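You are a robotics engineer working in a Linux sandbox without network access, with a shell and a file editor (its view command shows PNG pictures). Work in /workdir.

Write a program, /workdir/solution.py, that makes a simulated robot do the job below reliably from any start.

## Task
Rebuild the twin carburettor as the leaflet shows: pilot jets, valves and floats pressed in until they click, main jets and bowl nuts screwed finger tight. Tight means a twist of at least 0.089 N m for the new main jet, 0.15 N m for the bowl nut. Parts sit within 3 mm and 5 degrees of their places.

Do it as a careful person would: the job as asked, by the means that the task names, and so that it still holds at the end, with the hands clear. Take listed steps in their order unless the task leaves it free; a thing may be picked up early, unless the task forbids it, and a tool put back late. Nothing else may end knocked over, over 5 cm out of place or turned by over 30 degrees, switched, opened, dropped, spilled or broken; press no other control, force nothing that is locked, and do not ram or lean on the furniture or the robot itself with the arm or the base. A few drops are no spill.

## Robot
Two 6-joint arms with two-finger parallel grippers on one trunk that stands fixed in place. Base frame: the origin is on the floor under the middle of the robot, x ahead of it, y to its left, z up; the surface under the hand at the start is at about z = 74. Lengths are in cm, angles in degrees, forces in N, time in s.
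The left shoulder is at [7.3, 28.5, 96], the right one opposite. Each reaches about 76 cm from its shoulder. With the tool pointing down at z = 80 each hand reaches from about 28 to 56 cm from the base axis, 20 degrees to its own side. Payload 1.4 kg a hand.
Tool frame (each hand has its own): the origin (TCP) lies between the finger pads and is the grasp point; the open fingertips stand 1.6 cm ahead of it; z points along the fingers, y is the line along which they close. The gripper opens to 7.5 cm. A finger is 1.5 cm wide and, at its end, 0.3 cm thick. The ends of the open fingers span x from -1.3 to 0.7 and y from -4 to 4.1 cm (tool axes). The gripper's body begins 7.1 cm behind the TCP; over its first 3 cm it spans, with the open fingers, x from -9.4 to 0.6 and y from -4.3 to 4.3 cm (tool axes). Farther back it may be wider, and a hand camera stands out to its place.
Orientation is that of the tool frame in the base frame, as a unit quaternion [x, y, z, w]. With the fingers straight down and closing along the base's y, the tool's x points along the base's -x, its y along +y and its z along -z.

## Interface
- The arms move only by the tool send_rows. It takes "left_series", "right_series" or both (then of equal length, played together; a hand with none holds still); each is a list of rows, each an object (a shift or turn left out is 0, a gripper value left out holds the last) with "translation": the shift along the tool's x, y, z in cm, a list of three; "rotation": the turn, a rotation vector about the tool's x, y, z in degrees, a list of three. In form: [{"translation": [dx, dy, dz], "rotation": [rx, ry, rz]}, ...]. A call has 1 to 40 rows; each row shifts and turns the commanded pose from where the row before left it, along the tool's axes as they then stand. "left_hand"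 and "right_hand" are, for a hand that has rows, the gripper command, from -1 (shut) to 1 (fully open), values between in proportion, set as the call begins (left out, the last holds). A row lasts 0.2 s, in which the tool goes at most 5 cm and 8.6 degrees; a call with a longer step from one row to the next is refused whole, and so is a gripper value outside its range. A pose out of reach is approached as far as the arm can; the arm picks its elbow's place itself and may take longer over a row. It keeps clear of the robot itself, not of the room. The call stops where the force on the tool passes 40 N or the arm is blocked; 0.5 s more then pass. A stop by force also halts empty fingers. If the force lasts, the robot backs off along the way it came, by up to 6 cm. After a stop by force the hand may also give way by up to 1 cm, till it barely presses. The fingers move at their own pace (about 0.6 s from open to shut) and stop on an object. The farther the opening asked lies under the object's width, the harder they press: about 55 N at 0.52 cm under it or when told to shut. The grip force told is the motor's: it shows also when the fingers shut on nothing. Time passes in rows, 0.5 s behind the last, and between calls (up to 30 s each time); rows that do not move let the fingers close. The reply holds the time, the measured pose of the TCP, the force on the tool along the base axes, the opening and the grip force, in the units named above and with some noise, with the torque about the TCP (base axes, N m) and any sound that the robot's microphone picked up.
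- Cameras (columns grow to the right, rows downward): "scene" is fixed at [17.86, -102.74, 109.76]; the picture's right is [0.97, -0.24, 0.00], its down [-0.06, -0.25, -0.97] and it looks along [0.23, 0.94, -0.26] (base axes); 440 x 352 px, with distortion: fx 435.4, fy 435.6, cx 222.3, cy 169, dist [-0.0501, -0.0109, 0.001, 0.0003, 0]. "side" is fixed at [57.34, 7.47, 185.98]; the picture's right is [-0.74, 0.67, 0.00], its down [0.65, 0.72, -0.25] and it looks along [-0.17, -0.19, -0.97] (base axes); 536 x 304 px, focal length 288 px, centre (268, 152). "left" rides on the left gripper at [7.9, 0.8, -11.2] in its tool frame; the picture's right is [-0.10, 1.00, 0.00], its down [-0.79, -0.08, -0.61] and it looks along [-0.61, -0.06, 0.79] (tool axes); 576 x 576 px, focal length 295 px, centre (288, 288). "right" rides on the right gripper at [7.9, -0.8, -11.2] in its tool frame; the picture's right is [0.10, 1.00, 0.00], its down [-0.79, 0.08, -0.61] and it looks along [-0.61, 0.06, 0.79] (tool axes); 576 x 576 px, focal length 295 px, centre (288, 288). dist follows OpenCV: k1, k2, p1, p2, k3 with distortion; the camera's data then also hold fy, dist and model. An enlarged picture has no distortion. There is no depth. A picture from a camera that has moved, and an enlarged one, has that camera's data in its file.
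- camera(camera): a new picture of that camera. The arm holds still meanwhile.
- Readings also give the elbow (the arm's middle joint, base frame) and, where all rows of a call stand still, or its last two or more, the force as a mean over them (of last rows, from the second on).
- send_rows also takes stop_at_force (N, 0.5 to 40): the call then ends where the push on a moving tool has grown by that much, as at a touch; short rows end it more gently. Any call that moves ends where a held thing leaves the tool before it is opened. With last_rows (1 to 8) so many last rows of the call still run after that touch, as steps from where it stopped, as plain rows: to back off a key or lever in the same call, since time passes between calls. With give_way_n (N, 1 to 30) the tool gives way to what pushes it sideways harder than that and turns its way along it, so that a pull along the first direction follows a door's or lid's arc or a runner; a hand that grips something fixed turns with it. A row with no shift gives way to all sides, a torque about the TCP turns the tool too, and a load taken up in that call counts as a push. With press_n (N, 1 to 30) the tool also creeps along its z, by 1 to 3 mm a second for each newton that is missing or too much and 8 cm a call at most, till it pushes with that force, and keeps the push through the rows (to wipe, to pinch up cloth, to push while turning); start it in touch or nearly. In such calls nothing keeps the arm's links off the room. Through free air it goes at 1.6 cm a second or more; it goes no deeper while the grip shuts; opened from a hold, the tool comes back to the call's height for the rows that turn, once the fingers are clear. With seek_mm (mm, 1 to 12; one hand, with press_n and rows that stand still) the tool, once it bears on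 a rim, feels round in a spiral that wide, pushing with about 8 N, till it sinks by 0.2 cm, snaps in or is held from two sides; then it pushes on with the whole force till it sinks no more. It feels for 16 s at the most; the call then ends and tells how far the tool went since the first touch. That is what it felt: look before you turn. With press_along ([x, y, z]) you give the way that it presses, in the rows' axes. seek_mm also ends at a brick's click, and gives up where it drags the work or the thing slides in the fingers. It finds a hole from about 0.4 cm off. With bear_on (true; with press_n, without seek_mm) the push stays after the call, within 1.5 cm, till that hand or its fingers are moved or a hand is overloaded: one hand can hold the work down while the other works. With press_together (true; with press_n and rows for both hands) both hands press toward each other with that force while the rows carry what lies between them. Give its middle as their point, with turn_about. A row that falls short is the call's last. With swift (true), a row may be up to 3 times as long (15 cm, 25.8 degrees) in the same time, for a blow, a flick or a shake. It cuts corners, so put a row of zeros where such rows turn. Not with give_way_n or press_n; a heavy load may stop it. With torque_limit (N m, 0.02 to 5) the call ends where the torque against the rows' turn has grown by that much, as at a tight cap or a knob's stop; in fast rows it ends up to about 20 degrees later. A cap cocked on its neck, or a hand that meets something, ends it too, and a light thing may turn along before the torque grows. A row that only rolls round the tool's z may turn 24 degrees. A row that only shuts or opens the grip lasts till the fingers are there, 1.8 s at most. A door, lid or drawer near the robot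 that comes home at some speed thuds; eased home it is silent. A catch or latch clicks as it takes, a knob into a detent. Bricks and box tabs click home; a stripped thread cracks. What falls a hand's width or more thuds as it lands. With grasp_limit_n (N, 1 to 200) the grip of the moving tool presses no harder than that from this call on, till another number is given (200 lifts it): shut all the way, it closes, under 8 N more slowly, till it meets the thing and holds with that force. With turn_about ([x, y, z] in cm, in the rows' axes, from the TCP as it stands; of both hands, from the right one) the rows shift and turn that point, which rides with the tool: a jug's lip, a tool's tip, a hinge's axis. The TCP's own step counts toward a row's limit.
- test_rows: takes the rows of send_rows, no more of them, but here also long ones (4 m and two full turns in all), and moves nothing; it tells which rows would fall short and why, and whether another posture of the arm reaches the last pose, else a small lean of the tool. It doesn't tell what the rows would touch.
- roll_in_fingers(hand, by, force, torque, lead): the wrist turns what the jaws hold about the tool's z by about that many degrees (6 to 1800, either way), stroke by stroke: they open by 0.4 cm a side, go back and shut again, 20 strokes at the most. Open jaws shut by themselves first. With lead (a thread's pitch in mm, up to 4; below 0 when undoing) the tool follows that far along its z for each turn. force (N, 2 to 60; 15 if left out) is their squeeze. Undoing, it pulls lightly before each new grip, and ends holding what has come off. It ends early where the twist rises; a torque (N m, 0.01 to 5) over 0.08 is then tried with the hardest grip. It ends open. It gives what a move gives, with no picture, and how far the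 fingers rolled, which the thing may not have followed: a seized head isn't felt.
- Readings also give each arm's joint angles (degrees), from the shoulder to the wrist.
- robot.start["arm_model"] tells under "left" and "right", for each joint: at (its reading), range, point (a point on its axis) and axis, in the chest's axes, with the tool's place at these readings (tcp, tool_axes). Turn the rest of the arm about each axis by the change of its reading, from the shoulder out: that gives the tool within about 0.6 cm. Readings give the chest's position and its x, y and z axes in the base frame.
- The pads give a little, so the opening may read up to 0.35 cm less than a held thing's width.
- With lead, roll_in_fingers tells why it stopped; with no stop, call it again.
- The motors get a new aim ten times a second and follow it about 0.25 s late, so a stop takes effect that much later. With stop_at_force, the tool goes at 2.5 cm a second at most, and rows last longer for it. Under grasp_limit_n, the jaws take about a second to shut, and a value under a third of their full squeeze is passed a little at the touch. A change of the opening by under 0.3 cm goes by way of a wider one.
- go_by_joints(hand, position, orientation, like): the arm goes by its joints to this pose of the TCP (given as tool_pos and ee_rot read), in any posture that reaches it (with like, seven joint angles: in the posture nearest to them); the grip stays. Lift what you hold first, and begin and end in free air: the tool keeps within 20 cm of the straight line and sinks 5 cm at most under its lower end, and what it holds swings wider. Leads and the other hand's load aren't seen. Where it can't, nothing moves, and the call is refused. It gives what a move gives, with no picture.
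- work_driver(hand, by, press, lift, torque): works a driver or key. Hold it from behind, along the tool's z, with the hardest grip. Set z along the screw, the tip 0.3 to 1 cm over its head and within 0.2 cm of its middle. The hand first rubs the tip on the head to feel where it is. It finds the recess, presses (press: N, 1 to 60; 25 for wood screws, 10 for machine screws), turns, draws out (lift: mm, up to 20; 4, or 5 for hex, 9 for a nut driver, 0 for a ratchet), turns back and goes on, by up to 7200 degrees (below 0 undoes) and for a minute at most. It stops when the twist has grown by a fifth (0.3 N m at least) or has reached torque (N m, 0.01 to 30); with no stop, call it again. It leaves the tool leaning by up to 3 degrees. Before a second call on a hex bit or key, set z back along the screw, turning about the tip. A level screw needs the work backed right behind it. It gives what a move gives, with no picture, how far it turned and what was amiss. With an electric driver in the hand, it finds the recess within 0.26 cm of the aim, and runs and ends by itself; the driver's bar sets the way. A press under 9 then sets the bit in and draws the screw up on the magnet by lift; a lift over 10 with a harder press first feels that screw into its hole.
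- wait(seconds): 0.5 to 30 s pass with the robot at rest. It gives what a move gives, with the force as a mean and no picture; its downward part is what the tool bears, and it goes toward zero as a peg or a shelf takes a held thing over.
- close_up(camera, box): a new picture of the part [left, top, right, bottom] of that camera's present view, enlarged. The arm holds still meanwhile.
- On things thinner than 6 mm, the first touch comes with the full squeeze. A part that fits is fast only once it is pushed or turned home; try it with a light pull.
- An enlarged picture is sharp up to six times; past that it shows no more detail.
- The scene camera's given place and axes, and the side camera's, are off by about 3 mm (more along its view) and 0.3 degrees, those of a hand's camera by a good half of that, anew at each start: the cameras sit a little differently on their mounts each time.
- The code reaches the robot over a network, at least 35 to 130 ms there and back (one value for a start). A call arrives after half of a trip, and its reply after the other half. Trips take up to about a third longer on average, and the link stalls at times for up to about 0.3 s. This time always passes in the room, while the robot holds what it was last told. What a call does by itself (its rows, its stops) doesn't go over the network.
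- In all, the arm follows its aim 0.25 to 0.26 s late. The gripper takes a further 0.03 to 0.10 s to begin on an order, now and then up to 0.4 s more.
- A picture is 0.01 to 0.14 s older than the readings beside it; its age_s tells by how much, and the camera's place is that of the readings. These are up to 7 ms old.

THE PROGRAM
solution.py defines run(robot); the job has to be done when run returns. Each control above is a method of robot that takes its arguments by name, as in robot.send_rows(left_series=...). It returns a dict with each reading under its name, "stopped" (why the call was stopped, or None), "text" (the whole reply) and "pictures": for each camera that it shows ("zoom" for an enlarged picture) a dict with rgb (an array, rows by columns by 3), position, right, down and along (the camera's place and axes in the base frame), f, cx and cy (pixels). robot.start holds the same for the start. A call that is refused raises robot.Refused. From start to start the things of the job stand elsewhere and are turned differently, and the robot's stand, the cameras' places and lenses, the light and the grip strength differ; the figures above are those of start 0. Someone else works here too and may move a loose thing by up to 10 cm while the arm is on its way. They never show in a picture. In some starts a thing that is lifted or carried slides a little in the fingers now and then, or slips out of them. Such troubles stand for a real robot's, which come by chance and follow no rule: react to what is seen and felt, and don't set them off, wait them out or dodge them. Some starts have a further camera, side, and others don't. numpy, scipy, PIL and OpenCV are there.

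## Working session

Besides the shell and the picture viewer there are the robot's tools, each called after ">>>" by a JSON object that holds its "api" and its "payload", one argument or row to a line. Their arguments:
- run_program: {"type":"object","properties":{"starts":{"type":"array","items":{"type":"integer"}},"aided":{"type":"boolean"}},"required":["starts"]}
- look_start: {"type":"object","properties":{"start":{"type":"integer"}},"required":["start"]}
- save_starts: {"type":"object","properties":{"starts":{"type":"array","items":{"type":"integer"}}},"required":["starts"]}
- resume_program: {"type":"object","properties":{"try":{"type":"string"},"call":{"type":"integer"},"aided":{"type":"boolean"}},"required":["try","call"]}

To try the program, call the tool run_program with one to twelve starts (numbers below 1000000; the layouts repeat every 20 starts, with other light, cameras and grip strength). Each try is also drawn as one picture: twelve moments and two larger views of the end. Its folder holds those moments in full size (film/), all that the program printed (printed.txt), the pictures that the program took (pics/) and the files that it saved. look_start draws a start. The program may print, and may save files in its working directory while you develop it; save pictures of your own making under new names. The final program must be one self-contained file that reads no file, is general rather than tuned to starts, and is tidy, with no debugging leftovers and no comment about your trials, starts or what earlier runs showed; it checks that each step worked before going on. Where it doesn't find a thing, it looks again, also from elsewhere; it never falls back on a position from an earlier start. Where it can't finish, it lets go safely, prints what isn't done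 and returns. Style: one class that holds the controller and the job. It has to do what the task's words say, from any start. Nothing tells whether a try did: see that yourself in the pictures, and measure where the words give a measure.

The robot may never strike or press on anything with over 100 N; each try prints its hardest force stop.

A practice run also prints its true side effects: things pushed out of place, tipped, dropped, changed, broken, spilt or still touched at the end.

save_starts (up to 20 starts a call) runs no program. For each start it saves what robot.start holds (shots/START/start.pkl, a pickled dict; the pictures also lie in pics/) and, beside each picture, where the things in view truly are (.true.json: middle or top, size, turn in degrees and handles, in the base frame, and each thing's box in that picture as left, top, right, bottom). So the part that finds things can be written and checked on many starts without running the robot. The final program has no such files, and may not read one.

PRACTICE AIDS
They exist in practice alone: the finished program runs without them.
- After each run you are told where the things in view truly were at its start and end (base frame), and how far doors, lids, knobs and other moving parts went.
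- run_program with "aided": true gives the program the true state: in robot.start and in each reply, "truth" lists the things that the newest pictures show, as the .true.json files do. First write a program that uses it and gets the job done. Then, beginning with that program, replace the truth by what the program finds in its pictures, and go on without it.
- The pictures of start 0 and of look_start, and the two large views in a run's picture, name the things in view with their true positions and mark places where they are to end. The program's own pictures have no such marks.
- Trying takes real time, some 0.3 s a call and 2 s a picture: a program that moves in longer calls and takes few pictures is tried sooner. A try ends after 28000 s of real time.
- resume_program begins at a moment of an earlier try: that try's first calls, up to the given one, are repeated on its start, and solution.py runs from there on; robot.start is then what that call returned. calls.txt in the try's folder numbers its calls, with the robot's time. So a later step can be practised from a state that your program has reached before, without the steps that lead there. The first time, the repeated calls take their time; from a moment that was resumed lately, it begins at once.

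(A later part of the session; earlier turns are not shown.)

```bash
cd /workdir; cat src/f_finding.py src/c_vision.py
```

```text
from e_calibration import *


# ---------------------------------------------------------------- finding things

MAP_CORNER, MAP_SIZE, MAP_CELL = np.array([15.0, -72.0]), (200, 480), 0.3
MAP_GRID = MAP_CORNER + MAP_CELL * np.dstack(np.meshgrid(*map(range, MAP_SIZE)))
WITHIN_REACH = np.minimum(*(length(MAP_GRID - base[:2]) for base in ARM_BASE.values())) < 65


def middle_of(thing):
    return apply(thing.pose, thing.kind.middle)


def surroundings(things, point, radius):
    """The solids and surface points of the things within radius of the point, as one shape in the base frame."""
    planes = np.concatenate([thing.kind.shape.planes @ inverse(thing.pose) for thing in things])
    middles = np.concatenate([apply(thing.pose, thing.kind.shape.middles) for thing in things])
    radii = np.concatenate([thing.kind.shape.radii for thing in things])
    cloud = np.concatenate([apply(thing.pose, thing.kind.cloud) for thing in things])
    near = length(middles - point) < radius + radii
    return Record(planes=planes[near].astype(np.float32), middles=middles[near], radii=radii[near],
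                  cloud=cloud[length(cloud - point) < radius])


def screens_near(things, point):
    return [(surroundings(things, point, 14), np.eye(4), -0.03)]


def prepare(view):
    """Adds a view's layers: the pixels still open to explain, the map cells in range and where fine detail is thick."""
    view.open = np.pad(np.uint8(~covered(view, *view.screens[0][:2], 0.25))[4:-4, 4:-4], 4)
    rays = np.dstack([MAP_GRID, np.full(MAP_SIZE[::-1], BENCH + 5)]) - view.pose[:3, 3]
    view.near = np.uint8((rays @ view.pose[:3, 2] > 5) & (length(rays) < 58))
    fine = length(smoothed(view, 0) - cv2.GaussianBlur(smoothed(view, 0), (0, 0), 2)) ** 3
    view.detail, view.coarse = np.uint8(255 * fine / (fine + 0.05 ** 3)), smoothed(view, 1)
    view.cache.clear()


def explain(views, thing):
    """Takes a thing that has been found out of the views' open pixels; of a board, only its edges."""
    for view in views:
        if thing.kind is not TRAY:
            view.open[covered(view, thing.kind.shape, thing.pose, 0.1)] = 0
        seen = outline(thing.kind.shape, thing.pose, view, most=2000)
        for pixel, along in zip(seen.pixels, seen.normals[:, ::-1] * [3, -3]):
            cv2.line(view.open, np.int32(pixel - along + 0.5), np.int32(pixel + along + 0.5), 0, 7)


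def on_map(view, image, height):
    scale = len(image) / len(view.rgb)
    lens = Record(pose=view.pose, f=view.f * scale, centre=view.centre * scale)
    return from_above(lens, image, BENCH + height, MAP_CORNER, MAP_SIZE, MAP_CELL)


def mean_map(views, height, maps):
    """The mean of the views' maps, each counted where its pixels are open."""
    total, count = 0, 0.5
    for view, one in zip(views, maps):
        seen = np.float32(on_map(view, view.open, height) * view.near)
        total, count = total + seen * one, count + seen
    return total / count


def peaks(scores, apart, count):
    """Rows and columns of a map's highest peaks that lie at least apart (cm) from a higher one."""
    side = 2 * round(apart / MAP_CELL) + 1
    cells = np.argwhere((scores >= cv2.dilate(scores, np.ones((side, side)))) & (scores > 0))
    return [tuple(cell) for cell in cells[np.argsort(-scores[tuple(cells.T)])[:count]]]


def level_search(kind, views, floors, area, count):
    """The poses, standing on one of the floors, at which the thing's level edges best suit the views."""
    shape = kind.shape
    level = shape.sharp & (abs(shape.tangents[:, 2]) < 0.05) & (shape.faces[..., 2].max(1) > 0.4)
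    level &= (shape.points[:, 2] < 13) & ~hidden(shape, np.eye(4), 200 * UP, shape.points)
    points, tangents, heights = shape.points[level], shape.tangents[level], np.round(shape.points[level, 2] / 0.4)
    common = [height for height in np.unique(heights) if np.mean(heights == height) > 0.1]
    yaws = np.arange(0, kind.period, math.degrees(1.5 * MAP_CELL / length(points[:, :2]).max()))
    best, poses = np.zeros(MAP_SIZE[::-1], np.float32), np.zeros((*MAP_SIZE[::-1], 2))
    for floor in floors:
        spectra = [fft2(mean_map(views, z, (edge_directions(on_map(view, view.coarse, z)) for view in views)))
                   for z in (floor + points[heights == height, 2].mean() for height in common)]
        for yaw in yaws:
            columns, rows = np.round(apply(turn("z", yaw), points)[:, :2] / MAP_CELL).astype(int).T
            wanted, product = -(apply(turn("z", yaw), tangents)[:, :2] @ [1, 1j]) ** 2, 0
            for height, spectrum in zip(common, spectra):
                pattern, own = np.zeros_like(spectrum), heights == height
                pattern[rows[own], columns[own]] = wanted[own]
                product += spectrum * fft2(pattern).conj()
            scores = ifft2(product).real
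            poses[scores > best] = floor, yaw
            best = np.maximum(best, scores)
    return [shift(*MAP_GRID[cell], BENCH + poses[cell][0]) @ turn("z", poses[cell][1])
            for cell in peaks(best * area, 1.2, count)]


def cut_out(view, point, radius):
    reach = 1.3 * radius * view.f / max(5.0, apply(inverse(view.pose), point)[2])
    left, top = np.clip(project(view, point) - reach, 0, len(view.rgb) - 32).astype(int)
    right, bottom = np.maximum(project(view, point) + reach, 32).astype(int)
    return Record(**{**vars(view), "rgb": view.rgb[top:bottom, left:right], "centre": view.centre - [left, top],
                     "cache": {}})


def views_of(views, kind, pose, screens, count):
    """Cut-outs of the views that show most of the thing's outline from near by."""
    def worth(view):
        return outline(kind.shape, pose, view, [*screens, *view.screens], 60).length / length((view.pose - pose)[:3, 3])

    worths = np.array([worth(view) for view in views])
    return [cut_out(views[i], apply(pose, kind.middle), kind.size / 2 + 2.5)
            for i in np.argsort(-worths)[:count] if worths[i] > 0.25 * worths.max()]


def sighting(kind, pose, views, screens, lean, reach):
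    """The thing, fitted to the views from this pose; its proof is the share on edges, less where little shows."""
    found = fit(looks(kind, pose), pose, views, [0.6, 0.6, 0.3, lean, lean, 6 if kind.period else 0],
                np.geomspace(reach, 0.08, 5), screens, slack=0.06)
    enough = 0.01 if kind.seat is None else kind.size * (2.5 if lies(kind, pose) else 4)
    return Record(kind=kind, pose=squared(kind, found.pose), chamber=None, done=False,
                  proof=found.share * len(views) / (len(views) + 0.3) * min(1.0, found.length / enough))


def find_large(kind, views, things):
    """Sightings of a thing that has long level edges."""
    loose, found = kind.seat is not None, []
    area = MAP_GRID[..., 0] > max(thing.pose[0, 3] for thing in things) if kind is LEAFLET else WITHIN_REACH
    for pose in level_search(kind, views, (0, 0.8, 1.8) if loose else (0,), area, 6 if loose else 3):
        screens = screens_near(things, pose[:3, 3])
        shown = views_of(views, kind, pose, screens, 5)
        found += [sighting(kind, pose @ turn("z", yaw), shown, screens, 8 if loose else 0.3, reach)
                  for yaw in range(0, kind.period, 180) for reach in (0.4, 0.9)]
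    return found


def small_spots(views, count):
    """Points where all views show sharp detail that nothing found accounts for, with how far they stand out."""
    heights = (0.6, 1.4, 2.2, 3.0, 3.9)
    details = [np.log1p(cv2.GaussianBlur(cv2.pyrDown(np.float32(view.detail * view.open)), (0, 0), 3) / 5)
               for view in views]
    maps = np.array([mean_map(views, z, (on_map(view, detail, z) for view, detail in zip(views, details)))
                     for z in heights])
    scores = (maps.max(0) - 0.5 * cv2.GaussianBlur(maps.mean(0), (0, 0), 2 / MAP_CELL)) * WITHIN_REACH
    return [(np.r_[MAP_GRID[cell], BENCH + heights[maps[:, cell[0], cell[1]].argmax()]], scores[cell])
            for cell in peaks(scores, 0.9, count)]


def floor_at(things, point):
    """The height of the bench, or of a board or its rack, under the point."""
    boards = [thing for thing in things if thing.kind is TRAY]
    return BENCH + max([0.0] + [height for board in boards for height in (0.8, 1.8, RACK)
                                if clearance(TRAY.shape, board.pose, [[*point[:2], BENCH + height - 0.4]]) < 0])


def resting_poses(kind, spot, things, standing):
    """The ways in which a small part may stand at the spot, or else lie or stand on its head there."""
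    facets = [turn("z", yaw) for yaw in range(0, kind.period or 1, 20)]
    floors = {floor_at(things, point) for point in spot + circle(0.7, 0, 4)}
    if not standing:
        facets = [shift(0, 0, kind.height) @ turn("y", 180) @ facet for facet in facets]
        facets += [turn("z", yaw) @ on_its_side(kind) @ turn("z", 30) for yaw in range(0, 360, 10)]
    elif any(thing.kind is TRAY and length(apply(thing.pose, kind.hole)[:2] - spot[:2]) < 1 for thing in things if kind.hole):
        floors = {BENCH + RACK - kind.entry}
    poses = [shift(*spot[:2], floor) @ facet for floor in floors for facet in facets]
    return [pose for pose in poses if -1.1 < spot[2] - apply(pose, kind.middle)[2] < 0.9 + abs(pose[2, 2]) * kind.middle[2]]


def vote(kind, pose, views, screens):
    """The pose, moved on the level to where it suits all the views best, after its score."""
    moves = np.mgrid[-1.3:1.35:0.07, -1.3:1.35:0.07, :1].reshape(3, -1).T
    middle, total = apply(pose, kind.middle), np.zeros(len(moves))
    for view in views:
        if seen := agreement(looks(kind, pose), pose, view, 1.9, 0.08, screens):
            steps = (project(view, middle + moves) - project(view, middle)) / seen.scale + seen.steps
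            total += cv2.remap(seen.scores.copy(), steps[None].astype(np.float32), None, cv2.INTER_LINEAR)[0]
    return total.max() / len(views), shift(*moves[total.argmax()]) @ pose


def find_small(spot, views, things, standing):
    """Sightings at the spot of the small parts that are still missing."""
    screens, found = screens_near(things, spot), []
    shown = views_of(views, VALVE, shift(*spot - VALVE.middle), screens, 4)
    for kind in (kind for kind in missing(things) if kind.lying and shown):
        votes = [vote(kind, pose, shown, screens) for pose in resting_poses(kind, spot, things, standing)]
        found += [sighting(kind, pose, shown, screens, 10 if lies(kind, pose) else 0.5, 0.25)
                  for score, pose in sorted(votes, key=lambda item: -item[0])[:1 if standing else 4] if score > 0.15]
    return found


def find_again(part, view, radius, screens):
    """The fit of a resting part to an enlarged view, within radius of where it is thought to be."""
    kind, middle = part.kind, shift(*middle_of(part))
    if lies(kind, part.pose):
        flat = middle @ turn("z", heading(part.pose[:3, 2])) @ turn("y", kind.lying[1]) @ shift(*-kind.middle)
        poses = [spun(pose, middle, yaw) for pose in (flat, part.pose) for yaw in (0, -4, 4, -8, 8)]
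        spread = [0.08, 0.3, 0.3, 3, 2, 15]
    else:
        lean = 0.5 if kind.lying and abs(part.pose[2, 2]) > 0.995 else 5
        poses, spread = [aimed(part.pose, UP * part.pose[2, 2]) if lean < 1 else part.pose], [0.3, 0.3, 0.15, lean, lean, 6]
    poses = [pose @ turn("z", yaw) for pose in poses for yaw in ((0, -15, 15, 30) if kind.period == 60 else (0,))]
    return match(looks(kind, part.pose), poses, view, radius, spread[:5] + [spread[5] if kind.period else 0], screens)


def in_sight(kind, pose, view, screens):
    """Whether enough of a thing with this pose would show in the view to tell if it is there."""
    return view is not None and outline(kind.shape, pose, view, [*screens, *view.screens], 60).length > 2 * kind.size


def colours(view, points):
    return cv2.remap(view.rgb, project(view, points)[None].astype(np.float32), None, cv2.INTER_LINEAR)[0].astype(float)


def shows_ring(view, pose):
    """Whether the black sealing ring of a valve with this pose is to be seen."""
    def brightness(radius, z):
        points = apply(pose, circle(radius, z))
        return colours(view, points[np.argsort(length(points - view.pose[:3, 3]))[:11]]).mean(1)

    ring = min((brightness(0.415, z) for z in (0.38, 0.46, 0.54)), key=np.sum)
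    return np.mean(ring < 0.65 * np.minimum(brightness(0.4, 0.2), brightness(0.5, 1.2))) > 0.6


def shows_green(view, pose):
    """Whether the colour of a gasket with this pose is to be seen; its edges are those of the bare rim."""
    red, green, _ = colours(view, apply(pose, rounded(2.95, 3.85, 0.72, 0.2))).T
    return np.mean(green > 1.2 * red) > 0.25


def find_closely(spot, views, things):
    """Sightings at the spot in enlarged views; each view is matched by itself, as their aims differ a little."""
    found = [one for view in views for standing in (True, False) for one in find_small(spot, [view], things, standing)]
    found = [one for one in sorted(found, key=lambda one: -one.proof)[:6] if one.proof > 0.3]
    for one in found:
        fits = [find_again(one, view, 0.7, screens_near(things, spot)) for view in views]
        weights = [f.length + 0.01 for f in fits]
        one.proof = (one.proof + 3 * np.average([f.share for f in fits], weights=weights)) / 4
        one.pose = squared(one.kind, max(fits, key=lambda f: f.share * f.length).pose)
        if one.kind is VALVE:
            one.proof += 0.1 if any(shows_ring(view, f.pose) for view, f in zip(views, fits)) else -0.06
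    return found


def missing(things):
    counts = [(CARB, 1), (TRAY, 2), (LEAFLET, 1), *((kind, 2) for kind in reversed(LEAFLET_ORDER))]
    return [kind for kind, count in counts if sum(thing.kind is kind for thing in things) < count]


def vacant(things, point, margin):
    return clearance(surroundings(things, point, 1), np.eye(4), [point]) > margin


def admit(sightings, views, things, least):
    """Adds to the things the best of the sightings that are proved, still missing and not inside something else."""
    for new in sorted(sightings, key=lambda thing: -thing.proof):
        kind = new.kind
        double = any(thing.kind is kind and length(middle_of(thing) - middle_of(new)) < kind.size / 4
                     for thing in things)
        inside = kind.lying and not vacant(things, apply(new.pose, kind.holds[0][0]), 0.1)
        if new.proof > least and not double and not inside and any(one is kind for one in missing(things)):
            things.append(new)
            explain(views, new)


def find_things(views, things):
    """Adds what the views show to the things; gives the spots that deserve a closer look, the likeliest first."""
    for thing in things:
        explain(views, thing)
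    for kind in missing(things):
        if not kind.lying:
            admit(find_large(kind, views, things), views, things, 0.55 if kind is GASKET else 0.42)
    spots, doubts = small_spots(views, 60), []
    admit([found for spot, _ in spots for found in find_small(spot, views, things, True)], views, things, 0.5)
    for spot, score in spots:
        if vacant(things, spot, 0.3):
            found = find_small(spot, views, things, True) + find_small(spot, views, things, False)
            remote = max(0, min(length(middle_of(thing) - spot) for thing in things if thing.kind is not LEAFLET) - 15)
            doubts += [(score + 2.5 * max(thing.proof for thing in found) - remote / 20, spot)] if found else []
    return [spot for _, spot in sorted(doubts, key=lambda item: -item[0])]
from b_shapes import *


# ---------------------------------------------------------------- matching shapes to pictures

def outline(shape, pose, view, screens=(), most=500):
    """The shape's edge samples that the view can see: points (own axes), pixels, image normals, length (cm)."""
    eye = view.pose[:3, 3]
    facing = np.einsum("nfi,ni->nf", shape.faces, apply(inverse(pose), eye) - shape.points) > 0
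    index = np.nonzero(np.where(shape.sharp, facing.any(1), facing[:, 0] != facing[:, 1]))[0]
    pixels = project(view, apply(pose, shape.points[index]))
    index = index[((pixels > 4) & (pixels < np.array(view.rgb.shape[1::-1]) - 5)).all(1)]
    stride = max(1, math.ceil(len(index) / most))
    index = index[::stride]
    for screen in [(shape, pose, -0.03), *screens]:
        index = index[~hidden(screen[0], screen[1], eye, apply(pose, shape.points[index]), screen[2])]
    points = shape.points[index]
    pixels = project(view, apply(pose, points))
    along = unit(project(view, apply(pose, points + 0.01 * shape.tangents[index])) - pixels)
    return Record(points=points, pixels=pixels, normals=along[:, ::-1] * [1, -1],
                  length=len(index) * stride * shape.spacing)


def smoothed(view, level):
    """The picture with evened-out contrast, halved in size level times."""
    if level not in view.cache:
        view.cache[level] = cv2.pyrDown(smoothed(view, level - 1)) if level else cv2.GaussianBlur(
            np.log(np.arange(256, dtype=np.float32) + 40)[view.rgb], (0, 0), 0.8)
    return view.cache[level]


def edges_across(view, seen, reach):
    """Offsets (pixels) and strengths (0 to 1) of the picture's edges along each normal of an outline."""
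    level = min(3, max(0, math.ceil(math.log2(reach / 8))))
    scale, count = 2 ** level, math.ceil(reach / 2 ** level) + 2
    steps = np.arange(-count, count + 1)
    spots = (seen.pixels / scale)[:, None] + steps[:, None] * seen.normals[:, None]
    along = (seen.normals[:, ::-1] * [1, -1])[:, None]
    lines = [cv2.remap(smoothed(view, level), (spots + k * along).astype(np.float32), None, cv2.INTER_LINEAR,
                       borderMode=cv2.BORDER_REPLICATE) for k in (-1.5, 0, 1.5)]
    profile = sum(lines) / 3
    slope, sideways = length(profile[:, 2:] - profile[:, :-2]) / 2, length(lines[2] - lines[0])[:, 2:-2] / 3
    before, middle, after = slope[:, :-2], slope[:, 1:-1], slope[:, 2:]
    peak = (middle > before) & (middle >= after) & (sideways < 0.6 * middle)
    fine = 0.5 * (after - before) / np.maximum(2 * middle - before - after, 1e-6)
    return (steps[2:-2] + np.where(peak, fine, 0)) * scale, peak * middle ** 2 / (middle ** 2 + 0.025 ** 2)


def fit(shape, pose, views, spread, reaches, screens=(), prior=None, slack=0.0):
    """Moves the pose until the shape's edges lie on the pictures' edges.

    spread: how far (cm, degrees, own axes) it may be from prior. reaches: how far (cm) to look, round by round.
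    slack: how far (cm) each view's own aim may be off. Gives the pose, the share of the outline that lies on
    edges, the outline's length and the pose's uncertainty.
    """
    prior = pose if prior is None else prior
    stiffness = 1 / np.square(np.r_[spread, np.full(2 * len(views), slack)] + 1e-4)
    aims = np.zeros(2 * len(views))
    result = Record(pose=pose, share=0.0, length=0.0, sigma=np.array(spread, float))
    for reach in reaches:
        terms = []
        for i, view in enumerate(views):
            seen = outline(shape, pose, view, [*screens, *view.screens])
            if len(seen.points) < 8:
                continue
            to_camera = inverse(view.pose) @ pose
            local = apply(to_camera, seen.points)
            zoom = view.f / np.median(local[:, 2])
            pull = np.column_stack([seen.normals, -np.sum(seen.normals * local[:, :2], axis=1) / local[:, 2]])
            pull = (pull * view.f / local[:, 2:]) @ to_camera[:3, :3]
            rates = np.zeros((len(pull), len(stiffness)))
            rates[:, :3], rates[:, 3:6] = pull, np.radians(np.cross(seen.points, pull))
            rates[:, 6 + 2 * i:8 + 2 * i] = seen.normals * zoom
            seen.pixels += aims[2 * i:2 * i + 2] * zoom
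            width = max(2.5, reach * zoom)
            terms.append((rates, *edges_across(view, seen, width), width, seen.length))
        if not terms:
            return result
        state, step = np.r_[offset(prior, pose), aims], np.zeros(len(stiffness))
        for narrow in (0.6, 0.5, 0.4, 0.3, 0.3):
            matrix, vector, on_edges = np.diag(stiffness), -stiffness * state, 0.0
            for rates, offsets, strengths, width, span in terms:
                sigma = max(1.0, narrow * width)
                weights = strengths * np.exp(-0.5 * ((offsets - (rates @ step)[:, None]) / sigma) ** 2)
                best = np.arange(len(weights)), weights.argmax(1)
                weighted = rates.T * weights[best] * min(1.0, 60 / len(rates)) / sigma ** 2
                matrix, vector = matrix + weighted @ rates, vector + weighted @ offsets[best]
                on_edges += span * weights[best].mean()
            step = np.linalg.solve(matrix, vector)
        pose, aims = nudged(pose, step[:6]), aims + step[6:]
        total = sum(term[4] for term in terms)
        result = Record(pose=pose, share=on_edges / total, length=total / len(terms),
                        sigma=np.sqrt(np.diag(np.linalg.inv(matrix)))[:6])
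    return result


def edge_directions(image):
    """Per pixel the edge's direction as a complex number of doubled angle, fading where there is none."""
    across, down = (cv2.Sobel(image, cv2.CV_32F, *order, scale=1 / 8) for order in ((1, 0), (0, 1)))
    xx, yy, xy = ((a * b) @ np.ones(3, np.float32) for a, b in ((across, across), (down, down), (across, down)))
    return (np.dstack([xx - yy, 2 * xy]) / (xx + yy + np.float32(0.04 ** 2))[..., None]).view(np.complex64)[..., 0]


def agreement(shape, pose, view, radius, cell, screens):
    """The outline, with how well its directions agree with the picture's when it is slid across it.

    It is slid by up to radius (cm) in steps of about cell (cm), which are scale pixels long.
    """
    seen = outline(shape, pose, view, [*screens, *view.screens], most=160)
    if len(seen.points) < 8:
        return None
    zoom = view.f / apply(inverse(view.pose), pose[:3, 3])[2]
    level = min(3, max(0, round(math.log2(cell * zoom))))
    seen.scale = 2 ** level
    seen.steps = min(60, math.ceil(radius * zoom / seen.scale))
    if (level, "directions") not in view.cache:
        view.cache[level, "directions"] = np.pad(edge_directions(smoothed(view, level)), 61)
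    windows = np.lib.stride_tricks.sliding_window_view(view.cache[level, "directions"], (2 * seen.steps + 1,) * 2)
    columns, rows = np.round(seen.pixels / seen.scale).astype(int).T + 61 - seen.steps
    wanted = ((seen.normals @ [1, -1j]) ** 2).astype(np.complex64)
    seen.scores = np.tensordot(wanted, windows[rows, columns], 1).real / len(rows)
    return seen


def slid(shape, pose, view, radius, screens):
    """The pose, moved by up to radius (cm) at about its height to where it suits the view best, after its score."""
    seen = agreement(shape, pose, view, radius, shape.spacing, screens)
    if seen is None:
        return 0.0, pose
    pixels = (np.array(cv2.minMaxLoc(seen.scores)[3]) - seen.steps) * seen.scale
    ray = apply(pose, seen.points.mean(0)) - view.pose[:3, 3]
    move = view.pose[:3, :2] @ pixels * (ray @ view.pose[:3, 2]) / view.f
    weighted = ray * [1, 1, 4 + 30 * move @ move]
    move -= ray * (move @ weighted) / (ray @ weighted)
    return seen.scores.max() * math.sqrt(seen.length), shift(*move) @ pose


def match(shape, poses, view, radius, spread, screens, favour=1.05):
    """The best fit within radius (cm) of any of the poses; the first is the expected one and is favoured."""
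    if view is None:
        return Record(pose=poses[0], share=0.0, length=0.0)
    first, *rest = (slid(shape, pose, view, radius, screens) for pose in poses)
    fits = [fit(shape, start, [view], spread, np.geomspace(reach, 0.5, 5) * shape.spacing, screens)
            for _, start in [first, *sorted(rest, key=lambda item: -item[0])[:2]] for reach in (2.5, 5)]
    return fits[np.argmax([found.share * math.sqrt(found.length) * (favour if i < 2 else 1)
                           for i, found in enumerate(fits)])]
```

```bash
cd /workdir; cat src/a_geometry.py src/b_shapes.py; cat dev/debug.py dev/x_full.py dev/sum dev/lg dev/ov; cat dev/sv.py dev/pv.py
```

```text
"""Rebuilds the twin carburettor in the leaflet's order.

Lengths are in cm. Poses are 4 x 4 matrices. Angles are in degrees, except joint vectors (radians).
"""
import collections
import functools
import itertools
import math
from types import SimpleNamespace as Record

import cv2
import numpy as np
from scipy.fft import fft2, ifft2
from scipy.spatial.transform import Rotation

HANDS = ("left", "right")
BENCH = 74.0
UP = np.array([0.0, 0.0, 1.0])


# ---------------------------------------------------------------- poses

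def shift(x=0.0, y=0.0, z=0.0):
    pose = np.eye(4)
    pose[:3, 3] = x, y, z
    return pose


def turn(axis, degrees):
    i, j = {"x": (1, 2), "y": (2, 0), "z": (0, 1)}[axis]
    c, s = math.cos(math.radians(degrees)), math.sin(math.radians(degrees))
    pose = np.eye(4)
    pose[i, i], pose[i, j], pose[j, i], pose[j, j] = c, -s, s, c
    return pose


def inverse(pose):
    back = np.eye(4)
    back[:3, :3] = pose[:3, :3].T
    back[:3, 3] = -pose[:3, 3] @ pose[:3, :3]
    return back


def apply(pose, points):
    return np.asarray(points, float) @ pose[:3, :3].T + pose[:3, 3]


def length(vectors):
    return np.sqrt(np.sum(np.square(vectors), axis=-1))


def unit(vectors):
    return vectors / (length(vectors)[..., None] + 1e-12)


def wrap(degrees, period=360.0):
    return (degrees + period / 2) % period - period / 2


def heading(vector):
    return math.degrees(math.atan2(vector[1], vector[0]))


def angle(a, b):
    return math.degrees(math.acos(min(1.0, max(-1.0, float(unit(a) @ unit(b))))))


def nudged(pose, step):
    """The pose shifted by step[:3] and turned by the rotation vector step[3:], in its own axes."""
    change = shift(*step[:3])
    change[:3, :3] = cv2.Rodrigues(np.radians(np.asarray(step[3:], float)))[0]
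    return pose @ change


def offset(origin, pose):
    """The step with which nudged() leads from origin to pose."""
    change = inverse(origin) @ pose
    return np.r_[change[:3, 3], Rotation.from_matrix(change[:3, :3]).as_rotvec(degrees=True)]


def alike(one, other, distance, degrees):
    step = offset(one, other)
    return length(step[:3]) < distance and length(step[3:]) < degrees


def blend(start, end, count):
    step = offset(start, end)
    return [nudged(start, step * (i + 1) / count) for i in range(count)]


def raised(pose, height):
    return shift(0, 0, height) @ pose


def spun(pose, about, degrees):
    """The pose turned about the vertical through the origin of about."""
    return shift(*about[:3, 3]) @ turn("z", degrees) @ shift(*-about[:3, 3]) @ pose


def aimed(pose, axis):
    """The pose turned the shortest way so that its z lies along axis."""
    local = unit(axis @ pose[:3, :3])
    return nudged(pose, np.r_[0, 0, 0, unit(np.cross(UP, local)) * angle(UP, local)])


# ---------------------------------------------------------------- arms

ARM_BASE = {"left": np.array([6.0, 30.0, 96.0]), "right": np.array([6.0, -30.0, 96.0])}
LINKS = [((0, 0, 0), "z"), ((2, 0, 0), "y"), ((0, 0, 26.4), "y"), ((24.5, 0, 6), "y"), ((7.4, 0, 0), "z"),
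         ((0, 0, 0), "x")]
FLANGE = shift(16.635, 0, -4.4) @ turn("y", 90)
JOINT_RANGE = np.radians([[-148, 148], [-88, 118], [-72, 85], [-88, 88], [-88, 88], [-118, 118]])
JOINT_PLAY = np.array([-0.105, 0.02, 0, 0.15, 0.15, 0])
JOINT_STIFFNESS = np.array([80, 80, 80, 10, 10, 10])
JOINT_SAG = np.array([0, 0.04, 0.11, 0, 0.3, 0])
JOINT_DRAG = np.array([0.12, 0.06, 0.25, 0.16, 0.17, 0.16])


def joint_frames(hand, joints):
    pose, frames = shift(*ARM_BASE[hand]), []
    for (link, axis), value in zip(LINKS, np.degrees(joints)):
        step = turn(axis, value)
        step[:3, 3] = link
        pose = pose @ step
        frames.append(pose)
    return frames


def forward(hand, joints):
    return joint_frames(hand, joints)[-1] @ FLANGE


def backward(hand, tool):
    """Joint angles for a tool pose; beyond reach the elbow's angle lies outside its range."""
    wrist = tool @ inverse(FLANGE)
    x, y, z = wrist[:3, 3] - ARM_BASE[hand]
    swing = math.atan2(y, x)
    axes = turn("z", -math.degrees(swing)) @ wrist
    slope = math.atan2(-axes[2, 0], axes[0, 0])
    out, up = math.hypot(x, y) - 2 - 7.4 * math.cos(slope), z + 7.4 * math.sin(slope)
    upper, lower = 26.4, math.hypot(24.5, 6)
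    bend = math.acos(min(1.0, max(-1.0, (out ** 2 + up ** 2 - upper ** 2 - lower ** 2) / (2 * upper * lower))))
    shoulder = math.atan2(out, up) - math.atan2(lower * math.sin(bend), upper + lower * math.cos(bend))
    elbow = bend - math.atan2(24.5, 6)
    return np.array([swing, shoulder, elbow, slope - shoulder - elbow, math.asin(min(1.0, max(-1.0, axes[1, 0]))),
                     math.atan2(-axes[1, 2], axes[1, 1])])


def joint_margin(joints):
    return math.degrees(min((joints - JOINT_RANGE[:, 0]).min(), (JOINT_RANGE[:, 1] - joints).min()))


def load_torques(hand, joints, point, force):
    """The joint torques (N m) with which the hand exerts this force (N) at the point."""
    return np.array([frame[:3, "xyz".index(axis)] @ np.cross(point - frame[:3, 3], force) / 100
                     for frame, (_, axis) in zip(joint_frames(hand, joints), LINKS)])


def weight_torques(joints):
    """Torques (N m) of the arm's own weight about the shoulder, the elbow and the first two wrist joints."""
    shoulder, forearm, slope = np.cumsum(joints[1:4])
    wrist = (1.05 + 0.69 * math.cos(joints[4])) * math.cos(slope)
    elbow = wrist + 4.95 * math.cos(forearm) + 1.21 * math.sin(forearm)
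    return np.array([0, elbow + 8.5 * math.sin(shoulder), elbow, wrist,
                     -0.69 * math.sin(joints[4]) * math.sin(slope), 0])


def joint_errors(trim, joints, swing):
    """True minus read joint angles: each joint's offset and sag, and its play taken up by weight or the last swing."""
    torques = weight_torques(joints)
    return np.radians(trim[:6] + JOINT_SAG * torques + JOINT_PLAY * np.r_[swing, np.tanh(torques[1:] / 0.15)])


def dragged(lag, joints, move):
    """How far friction keeps the joints behind their command, once they have been urged on by move."""
    most = np.radians(JOINT_DRAG + abs(weight_torques(joints)) * [0, 0.03, 0, 0, 0, 0])
    return np.clip(lag + move, -most, most)


def stand_error(hand, trim):
    return nudged(shift(*ARM_BASE[hand]), trim[6:12]) @ shift(*-ARM_BASE[hand])


def true_tool(hand, trim, joints, swing):
    return stand_error(hand, trim) @ forward(hand, joints + joint_errors(trim, joints, swing))


def read_joints(hand, trim, tool, swing=0.0):
    """The joint readings at which the tool truly has this pose."""
    joints = backward(hand, inverse(stand_error(hand, trim)) @ tool)
    return joints - joint_errors(trim, joints - np.radians(trim[:6]), swing)


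def pointing(yaw, pitch):
    """Fingers down with the camera behind them, then raised forward by pitch and turned by yaw."""
    return turn("z", yaw) @ turn("y", 180 - pitch)


# ---------------------------------------------------------------- pictures

def camera_pose(picture):
    pose = shift(*picture["position"])
    axes = np.column_stack([picture["right"], picture["down"], picture["along"]])
    pose[:3, :3] = Rotation.from_matrix(axes).as_matrix()
    return pose


def project(view, points):
    local = (np.asarray(points, float) - view.pose[:3, 3]) @ view.pose[:3, :3]
    return view.centre + view.f * local[..., :2] / np.maximum(local[..., 2:], 0.5)


def from_above(view, image, height, corner, size, cell):
    """The image redrawn on a level grid at that height; columns run along x and rows along y."""
    lens = np.array([[view.f, 0, view.centre[0]], [0, view.f, view.centre[1]], [0, 0, 1]])
    grid = np.array([[cell, 0, corner[0]], [0, cell, corner[1]], [0, 0, height], [0, 0, 1]])
    return cv2.warpPerspective(image, lens @ inverse(view.pose)[:3] @ grid, size,
                               flags=cv2.INTER_LINEAR | cv2.WARP_INVERSE_MAP)
from a_geometry import *


# ---------------------------------------------------------------- shapes

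def circle(radius, z, count=32):
    angles = np.arange(count) * 2 * np.pi / count
    return np.column_stack([radius * np.cos(angles), radius * np.sin(angles), np.full(count, z)])


def hexagon(flats, z):
    return circle(flats / math.sqrt(3), z, 6)


def rounded(half_x, half_y, radius, z):
    corners = np.array([[1, 1, 0], [-1, 1, 0], [-1, -1, 0], [1, -1, 0]]) * [half_x - radius, half_y - radius, 0]
    if radius == 0:
        return corners + [0, 0, z]
    arc = circle(radius, z, 24)
    return np.vstack([corner + arc[np.arange(6 * i, 6 * i + 7) % 24] for i, corner in enumerate(corners)])


def loft(rings, at=np.eye(4), seen=True, solid=True):
    """A skin over a stack of level rings, outside upward and then down any bore."""
    return Record(rings=np.array(rings, float), at=at, seen=seen, solid=solid)


def lathe(profile, at=np.eye(4), **kind):
    return loft([circle(radius, z) for radius, z in profile], at, **kind)


def block(xs, ys, zs, at=np.eye(4), radius=0, **kind):
    rings = [rounded((xs[1] - xs[0]) / 2, (ys[1] - ys[0]) / 2, radius, z) for z in zs]
    return loft(rings, at @ shift(sum(xs) / 2, sum(ys) / 2), **kind)


def loft_edges(piece):
    """Each edge's two ends and the normals of the two faces that meet in it."""
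    rings, after = piece.rings, np.roll(piece.rings, -1, axis=1)
    faces = unit(np.cross(after[1:] - rings[:-1], rings[1:] - after[:-1]))
    cap = np.broadcast_to(UP, faces[:1].shape)
    bore = rings[-1, 0, 2] < rings[-2, 0, 2]
    inward = unit(np.cross(UP, after[-1:] - rings[-1:]))
    capped = np.concatenate([-cap, faces, inward if bore else cap])
    around = np.stack([rings, after, capped[:-1], capped[1:]], axis=2)
    upward = np.stack([rings[:-1], rings[1:], np.roll(faces, 1, axis=1), faces], axis=2)
    edges = np.concatenate([around, upward]).reshape(-1, 4, 3) @ piece.at[:3, :3].T
    edges[:, :2] += piece.at[:3, 3]
    return edges


def loft_solids(piece):
    """Convex solids, each as 26 planes (normal, -distance), that fill the loft's rising stretches."""
    sides, solids = circle(1, 0, 24), []
    for low, high in zip(piece.rings[:-1], piece.rings[1:]):
        rise = high[0, 2] - low[0, 2]
        if rise > 0.1:
            near, far = (low @ sides.T).max(0), (high @ sides.T).max(0)
            lean = (far - near) / rise
            walls = np.column_stack([sides[:, :2], -lean, lean * low[0, 2] - near]) / np.hypot(1, lean)[:, None]
            planes = np.vstack([walls, [0, 0, -1, low[0, 2]], [0, 0, 1, -high[0, 2]]])
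            solids.append((planes @ inverse(piece.at), apply(piece.at, np.vstack([low, high]))))
    return solids


def shape_from(edges, solids, spacing):
    """Edge samples for matching pictures, and convex solids for hiding and for clearance."""
    spans = length(edges[:, 1] - edges[:, 0])
    sharp = np.sum(edges[:, 2] * edges[:, 3], axis=1) < 0.9
    marks = np.arange(spacing / 2, spans.sum(), spacing)
    owner = np.searchsorted(np.cumsum(spans), marks)
    tangents = unit(edges[owner, 1] - edges[owner, 0])
    points = edges[owner, 1] - tangents * (np.cumsum(spans)[owner] - marks)[:, None]
    middles = np.array([(corners.min(0) + corners.max(0)) / 2 for _, corners in solids])
    return Record(points=points, tangents=tangents, faces=edges[owner, 2:], sharp=sharp[owner], spacing=spacing,
                  planes=np.array([planes for planes, _ in solids], np.float32), middles=middles,
                  radii=np.array([length(corners - m).max() for (_, corners), m in zip(solids, middles)]),
                  hulls=[corners for _, corners in solids], corners=np.unique(np.round(edges[:, 0], 3), axis=0))


def make_shape(pieces, spacing):
    edges = np.concatenate([loft_edges(piece) for piece in pieces if piece.seen])
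    return shape_from(edges, [solid for piece in pieces if piece.solid for solid in loft_solids(piece)], spacing)


def contour_of(shape):
    return Record(**{**vars(shape), "sharp": np.zeros(len(shape.points), bool)})


def thinned(points, cell):
    return points[np.unique(np.round(points / cell), axis=0, return_index=True)[1]]


def hidden(shape, pose, eye, points, margin=-0.03):
    """Which of the points the shape, grown by margin, hides from the eye."""
    back = inverse(pose)
    eye, points = apply(back, eye), apply(back, points)
    rays, to_middles = unit(points - eye), shape.middles - eye
    ray, solid = np.nonzero(np.sum(to_middles ** 2, axis=1) - (rays @ to_middles.T) ** 2
                            < (shape.radii + margin) ** 2)
    at_eye = (shape.planes @ np.r_[eye, 1].astype(np.float32) - np.float32(margin))[solid]
    rate = (shape.planes[solid, :, :3] @ (points - eye).astype(np.float32)[ray, :, None])[..., 0] + np.float32(1e-9)
    crossing = -at_eye / rate
    enter, leave = np.where(rate < 0, crossing, 0).max(1), np.where(rate > 0, crossing, 1).min(1)
    return np.bincount(ray[enter < leave], minlength=len(points)) > 0


def clearance(shape, pose, points, limit=2.0):
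    """The least distance from the points to the shape, at most limit; negative inside."""
    points = apply(inverse(pose), points)
    gaps = np.sum(points ** 2, axis=1)[:, None] + np.sum(shape.middles ** 2, axis=1) - 2 * points @ shape.middles.T
    point, solid = np.nonzero(gaps < (shape.radii + limit) ** 2)
    if len(point) == 0:
        return limit
    extended = np.column_stack([points, np.ones(len(points))]).astype(np.float32)
    return min(limit, float((shape.planes[solid] @ extended[point, :, None]).max(1).min()))
import pickle,time,sys,resource
cv2.setNumThreads(1)
np.set_printoptions(precision=2,suppress=True,linewidth=200)
def log(*a):
    if 'runs' in os.getcwd():
        with open('log.txt','a') as f: print(*a,file=f)
    else: print(*a)
def pack(v): return {**{k:x for k,x in vars(v).items() if k not in('rgb','cache','screens')},'jpg':cv2.imencode('.jpg',v.rgb[...,::-1],[cv2.IMWRITE_JPEG_QUALITY,96,cv2.IMWRITE_JPEG_SAMPLING_FACTOR,cv2.IMWRITE_JPEG_SAMPLING_FACTOR_444])[1]}
class Spy:
    def __init__(s,r,n=0):
        s.r=r;s.start=r.start;s.Refused=r.Refused;s.n=n;s.truth={};s.now=[];s.take(r.start);s.cmd={};s.fr=[];s.tag=None
        if n: s.start={**s.wait(seconds=.5),'pictures':pickle.load(open('/workdir/shots/0/start.pkl','rb'))['pictures']}
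    def take(s,o):
        if o.get('truth'): s.now=o['truth']
        for t in o.get('truth') or []: s.truth[t['name'],tuple(np.round(t['centre']))]=t
    def __getattr__(s,name):
        def f(**k):
            o=getattr(s.r,name)(**k);s.n+=1;s.take(o)
            for h in HANDS:
                if h+'_tool_pos' not in o: continue
                rd=lambda o:np.r_[np.c_[Rotation.from_quat(o[h+'_ee_rot']).as_matrix(),o[h+'_tool_pos']],[[0,0,0,1]]]
                c=s.cmd.get(h,rd(s.start))
                for row in k.get(h+'_series',[]): c=nudged(c,row['translation']+row['rotation'])
                s.cmd[h]=rd(o) if o.get('stopped') and h+'_series' in k else c
                if h+'_series' in k: s.fr.append((s.n,h,np.degrees(backward(h,s.cmd[h])),np.degrees(backward(h,rd(o))),len(k[h+'_series']),o[h+'_contact_force'],getattr(s,'tag',None)))
            extra=[l for l in o['text'].split('\n') if not l.startswith(('left','right','chest','clock','taken','head'))]
            extra=[l for l in extra if not l.startswith(('stopped','stops so'))]
            if os.path.exists('/workdir/STOP') or os.path.exists('STOP'): raise Exception('STOP')
            if (extra and name not in('close_up','camera')) or o.get('stopped'): log('   #',s.n,name,o.get('stopped'),extra)
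            return o
        return f
NAMES={'emulsion tube':TUBE,'new pilot jet':PILOT,'float valve':VALVE,'new main jet':MAIN,'carburettor float':FLOAT,'bowl gasket':GASKET,'carburettor bowl':BOWL,'bowl nut':NUT,'twin carburettor':CARB}
def from_truth(truth):
    T=[Record(kind=STAND,pose=np.eye(4),chamber=None)]
    for t in truth:
        k=NAMES.get(t['name'])
        if k:
            T.append(Record(kind=k,pose=shift(*t['centre'][:2],t['foot_top_z'][0])@turn('z',t['yaw'])@shift(0,-k.middle[1]),chamber=None))
            if k is GASKET and t['centre'][2]<78: T.append(Record(kind=TRAY,pose=T[-1].pose@shift(-5,-5.8,-1.8),chamber=None))
    return T
def overlay(v,items,size=400,crop=1.0):
    P=[outline(s,p,v,v.screens,most=500).pixels for s,p in items];A=np.vstack(P+[np.zeros((0,2))])
    lo,w=np.zeros(2),v.rgb.shape[1]
    if crop and len(A)>3: w=min(w,max(np.ptp(A,axis=0))*1.3*crop);lo=np.clip((A.min(0)+A.max(0))/2-w/2,0,v.rgb.shape[1]-w)
    k=size/w;im=cv2.warpAffine(v.rgb,np.array([[k,0,-k*lo[0]],[0,k,-k*lo[1]]]),(size,size),flags=cv2.INTER_CUBIC)
    for pts,c in zip(P,[(255,0,0),(0,255,0),(0,128,255)]*9):
        for p in (pts-lo)*k: cv2.circle(im,(int(round(p[0]*8)),int(round(p[1]*8))),4,c,-1,cv2.LINE_AA,3)
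    return np.ascontiguousarray(im[::-1,::-1])
KINDS={k.name:k for k in LEAFLET_ORDER+(CARB,TRAY,LEAFLET,STAND)}
lean=lambda t:math.degrees(math.atan2(-t[2,0],-t[2,2]))
def plain(things): return [{**vars(t),'kind':t.kind.name} for t in things]
def unplain(L): return [Record(**{**t,'kind':KINDS[t['kind']]}) for t in L]
class Dev(Rebuilder):
    def trace(s,*a): log('%d t%.0f'%(s.robot.n,s.reading['clock']),*[round(float(x),2) if isinstance(x,float) else x for x in a])
    def show(s,tag,*a):
        os.makedirs('v',exist_ok=True);n='v/%04d_%s'%(s.robot.n,tag)
        if tag=='plan':
            return s.trace('PLAN',middle_of(a[0]).round(1),'up %.2f'%a[0].pose[2,2],*['[%s %.0f/%.2f>%.0f/%.2f c%.0f @%s]'%(k.hand[0],lean(k.take.tool),k.take.room,lean(k.leave.tool),k.leave.room,k.cost,k.end.pose[:3,3].round(1)) for k in a[1]])
        if tag=='inspect':
            pickle.dump(([pack(v) for v in a[0]],a[1],plain(s.things),s.robot.now),open(n+'.p','wb'))
            return s.trace('INSPECT',a[1].round(1),len(a[0]),*['%s %.2f %s %s;'%(t.kind.name,t.proof,middle_of(t).round(1),t.pose[:3,2].round(1)) for t in sorted(a[2],key=lambda t:-t.proof)[:3]])
        v,shape,before,f=a
        if v is None: return s.trace(tag,'NO VIEW')
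        c=shift(*shape.points.mean(0));s.trace(tag,(f.pose@c-before@c)[:3,3],offset(before,f.pose)[3:].round(1),'share %.2f len %.1f'%(f.share,f.length))
        cv2.imwrite(n+'.jpg',overlay(v,[(shape,f.pose)])[...,::-1]);pickle.dump((pack(v),before,f.pose,plain(s.things),s.step),open(n+'.p','wb'))
    def rel(s,arm,seat):
        P=arm.tool@arm.held.grip;h=heading(arm.tool[:3,1])-90;R=s.reading
        return '%s h %.2f tilt %.1f F %s Tz %s op %.2f'%(turn('z',-h)[:2,:3]@(P-seat)[:3,3],s.height_over(arm,seat),angle(P[:3,2],seat[:3,2]),R.get(arm.hand+'_mean force',R[arm.hand+'_contact_force']),R[arm.hand+'_ft_torque'][2],arm.opening)
    def attempt(s,step,*a):
        ok=super().attempt(step,*a);s.fails=getattr(s,'fails',0)+(not ok)
        if s.fails>=MAXFAILS: raise Exception('too many setbacks')
        return ok
    def do_step(s,kind,ch,n):
        s.step=(kind.name,ch)
        return super().do_step(kind,ch,n)
    def save(s,name,ch=None):
        if ch is not None:
            s.done.append(s.step);s.trace('DONE',name.name,ch,'cpu %.0f'%time.process_time(),[(t['centre'],t['tilt']) for t in s.robot.now if NAMES.get(t['name']) is name]);name=name.name.replace(' ','')+str(ch)
        pickle.dump(dict(arms={h:vars(a) for h,a in s.arms.items()},things=plain(s.things),done=s.done),open('state_%04d_%s.p'%(s.robot.n,name),'wb'))
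    def restore(s,f):
        d=pickle.load(open(f,'rb'));s.things=unplain(d['things']);s.carb=[t for t in s.things if t.kind is CARB][0];s.done=d['done']
        for t in s.things: t.done=getattr(t,'done',(t.kind.name,t.chamber) in s.done)
        for h,a in d['arms'].items(): s.arms[h]=Record(**{'lag':np.zeros(6),'mishaps':[],**a})
        s.note(s.reading)
def yaw_of(T): return heading(T[:3,1])-90
def START(): return int(os.getcwd().split('start')[-1].split('_')[0])
import traceback
RESUME=None;MAXFAILS=6
def run(robot):
    s=Dev(Spy(robot,int(RESUME.split('state_')[1][:4]) if RESUME else 0));s.done=[]
    try:
        if RESUME: s.restore(RESUME)
        s.rebuild()
    except Exception: log('CRASH',traceback.format_exc())
    pickle.dump(s.robot.fr,open('fr.p','wb'))
    s.trace('END',len(s.done),'cpu',time.process_time(),'mem',resource.getrusage(0).ru_maxrss//1024)
#!/bin/bash
for d in /workdir/runs/$1_start*; do echo "== ${d##*start}"; grep -E "SETBACK|CRASH|END|leant|pop|crack|thud|Error" $d/log.txt | sed 's/; the commanded pose is now the measured one//;s/  */ /g' | cut -c1-${2:-150} | head -${3:-14}; done
#!/bin/bash
# dev/lg RUN START FROM TO
awk -v a=$3 -v b=$4 '{n=($1=="#")?$2:$1; if(n+0>=a && n+0<=b) print}' /workdir/runs/$1_start$2/log.txt | sed 's/  */ /g;s/\b0\././g' | cut -c1-${5:-170}
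#!/bin/bash
# dev/ov RUN START:n,n ... overlays
r=$1; shift; F=""
for a in "$@"; do s=${a%%:*}; for n in $(echo ${a#*:} | tr , ' '); do F="$F $(ls /workdir/runs/${r}_start$s/v/$(printf %04d $n)_*.jpg)"; done; done
rm -f /workdir/pics/m.jpg; python /workdir/dev/mont.py /workdir/pics/m.jpg 4 380 0 $F
# sv.py RUN START:n,n : saved views with all things drawn
exec(open('/workdir/dev/off.py').read())
ims=[]
for a in sys.argv[2:]:
    s,ns=a.split(':')
    for n in ns.split(','):
        f=glob.glob('/workdir/runs/%s_start%s/v/%04d_*.p'%(sys.argv[1],s,int(n)))[0];d=pickle.load(open(f,'rb'))
        vs,T=(d[0],d[2]) if 'inspect' in f else ([d[0]],d[3])
        for v in map(unpack,vs):
            ims.append(label(draw(v,[(t.kind.shape,t.pose) for t in unplain(T) if t.kind is not STAND],380),s+' '+os.path.basename(f)))
sheet(ims,min(4,len(ims)))
# pv.py RUN START n n n ... : full pictures with the tool pose
exec(open('/workdir/dev/off.py').read())
ims=[]
for a in sys.argv[2:]:
    s,ns=a.split(':')
    for n in ns.split(','):
        f=glob.glob('/workdir/runs/%s_start%s/v/%04d_*.p'%(sys.argv[1],s,int(n)))[0];d=pickle.load(open(f,'rb'));v=unpack(d[0]);C=[t for t in d[3] if t['kind']=='carburettor'][0]['pose']
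        print(s,n,v.hand,'pad',apply(v.tool,PAD).round(2),'in carb',apply(inverse(C)@v.tool,PAD).round(2),'op',v.opening,'lean %.0f'%lean(v.tool),'q',np.degrees(v.joints).round())
        ims.append(label(np.ascontiguousarray(cv2.resize(v.rgb,(380,380),interpolation=cv2.INTER_AREA)[::-1,::-1]),s+' '+os.path.basename(f)))
sheet(ims,min(4,len(ims)))
```

```bash
cd /workdir; dev/lg 027 36 200 345 150; cat runs/027_start36/printed.txt | head -30
```

```text
201 t380 held [-.04 .11 .11] [-.3 -.3 . ] share .77 len 7.4
201 t380 bring 2.41 .12 [ 27. 26. 6. 60. -9. 103.]
203 t381 carb [.02 .17 . ] [-. -.1 .2] share .70 len 151.6
204 t382 settled 1 [ .01 .01 -.01]
206 t384 settled 2 [-.08 . .02]
207 t384 carb [-.02 -.04 -.02] [ . . -.] share .68 len 105.3
209 t386 settled 2 [-.05 -.03 -.09]
209 t386 hover [-.02 .06] h 1.54 tilt .0 F [-.4, -.2, .6] Tz -.02 op .68
210 t388 lower 0 [-.06 -.03] h .92 tilt .2 F [-.2, -.1, -.5] Tz -.02 op .68
211 t389 lower 0 [-.01 -.03] h .42 tilt .1 F [-.4, -.7, 1.1] Tz .01 op .68
 # 212 send_rows None ['heard: snap']
212 t392 press 4 [-.01 .01] h .06 tilt .1 F [.22, .55, 6.44] Tz -.01 op .70
215 t396 rose [.08 .04 3.1 ] 1.1
216 t396 carb [. .05 .01] [-.1 -.1 . ] share .67 len 150.0
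217 t396 locate [ .01 -.03 -.02] [.1 .1 . ] share .86 len 8.6
217 t396 SEATED? [ .03 . -.02 .06 .05 . ]
217 t396 DONE pilot jet 1 cpu 59 [([36.9, .0, 85.3], 0), ([37.9, -10.9, 85.3], 0)]
217 t396 ===== float valve 0 0
217 t396 PLAN [34.1 20.3 75.6] up 1.00 [l 10/1.10>10/.07 c8 @[41.4 .3 84. ]]
220 t410 locate [. .01 .03] [ .3 -.2 -. ] share .66 len 16.4
222 t413 settled 2 [-.01 .04 .13]
223 t414 settled 1 [ .06 -.03 .02]
224 t414 locate [-. .01 .03] [-. -. .] share .62 len 16.7
226 t416 settled 2 [-.02 .01 -. ]
227 t417 shut .86 34.7 [.14 . 1.52]
228 t418 bring 6.37 .09 [-40. 47. -28. 61. 1. -5.]
230 t423 held [-.04 -.02 -.01] [-4. -. -.] share .63 len 13.0
230 t423 bring 4.49 .13 [-41. 49. -30. 62. 6. -10.]
232 t424 carb [ .04 -.09 -.01] [-.1 . -.2] share .64 len 151.2
232 t424 settled 0 [ . -.05 -.3 ]
234 t428 settled 2 [.08 .1 .11]
235 t428 carb [.06 .02 .11] [ .1 -.1 . ] share .57 len 100.8
236 t428 settled 1 [-.01 -.01 -.18]
236 t428 hover [. .01] h 1.21 tilt .3 F [1.3, -2.2, .9] Tz .0 op .86
237 t431 lower 0 [-.07 -.06] h .60 tilt .2 F [-3.1, 1.9, -.3] Tz -.01 op .86
238 t433 press 4 [-.1 -.08] h .34 tilt .4 F [.13, -.3, 6.1] Tz .02 op .86
239 t435 press 7 [-.13 -.08] h .20 tilt .4 F [-1.3, .99, 7.86] Tz -.02 op .86
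 # 240 send_rows None ['heard: snap']
240 t438 press 10 [-.12 -.05] h -.28 tilt .4 F [-.91, .14, 9.82] Tz .01 op .86
243 t443 rose [.01 .11 3.28] 1.16
244 t443 carb [-.04 -.01 -.08] [-.1 . . ] share .60 len 170.4
245 t443 locate [-.05 .03 .03] [-.2 .1 -. ] share .68 len 11.8
245 t443 SEATED? [-.05 -. .03 -.15 .05 -. ]
246 t443 carb [-. . .01] [ . . -.] share .61 len 165.6
247 t443 locate [-.06 .05 .1 ] [.5 .1 . ] share .67 len 17.0
247 t443 SEATED? [-. .08 .1 .53 .1 . ]
247 t443 DONE float valve 0 cpu 65 [([40.4, .4, 84.8], 0), ([37.4, -39.6, 74.5], 90)]
247 t443 ===== float valve 1 0
300 t542 FOUND ['float valve'] [[52.5, 39.9, 74.6], [38.4, -39.9, 74.6], [55.2, 40.5, 74.6], [46.8, -9.9, 74.6], [47.1, -14.7, 75.4], [45.9, 2.7, 74.6
305 t578 INSPECT [46.8 -9.9 74.6] 2
310 t590 INSPECT [52.5 39.9 74.6] 2
315 t599 INSPECT [ 38.4 -39.9 74.6] 2 float valve .37 [ 37.9 -39.8 73.6] [ .9 -.4 -. ]; float valve .34 [ 37.4 -39.4 74.8] [ .9 -.4 -.2]; float valve 
320 t610 INSPECT [21.3 32.1 74.6] 2
324 t618 INSPECT [55.2 40.5 74.6] 2
328 t628 INSPECT [60.6 31.5 75.4] 2
333 t642 INSPECT [ 69.6 -33.6 74.6] 2 float valve .28 [ 68.5 -33.2 74.5] [ .9 -.5 -. ]; float valve .28 [ 68.3 -33.7 74.7] [ .9 -.4 .1]; float valve .
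337 t650 INSPECT [ 47.1 -14.7 75.4] 2
339 t654 carb [-.05 .01 .04] [-.1 -.1 -. ] share .69 len 135.2
340 t654 locate [-.65 -.27 .02] [.1 .1 . ] share .52 len 3.4
340 t654 SEATED? [ .21 -.67 .02 .1 .12 . ]
342 t658 carb [-.04 -.01 -.06] [ .1 -. .1] share .67 len 167.2
343 t658 locate [-.1 -.6 -.04] [-.1 .4 . ] share .20 len 15.7
345 t662 carb [.09 .01 .08] [-.1 .1 -. ] share .65 len 144.8
Setback: the float valve does not sit in its place
Setback: the fingers missed the float valve
Setback: the fingers missed the float valve
Setback: the float valve is not where it was
Setback: the float valve does not sit in its place
Setback: the float valve is not where it was
```

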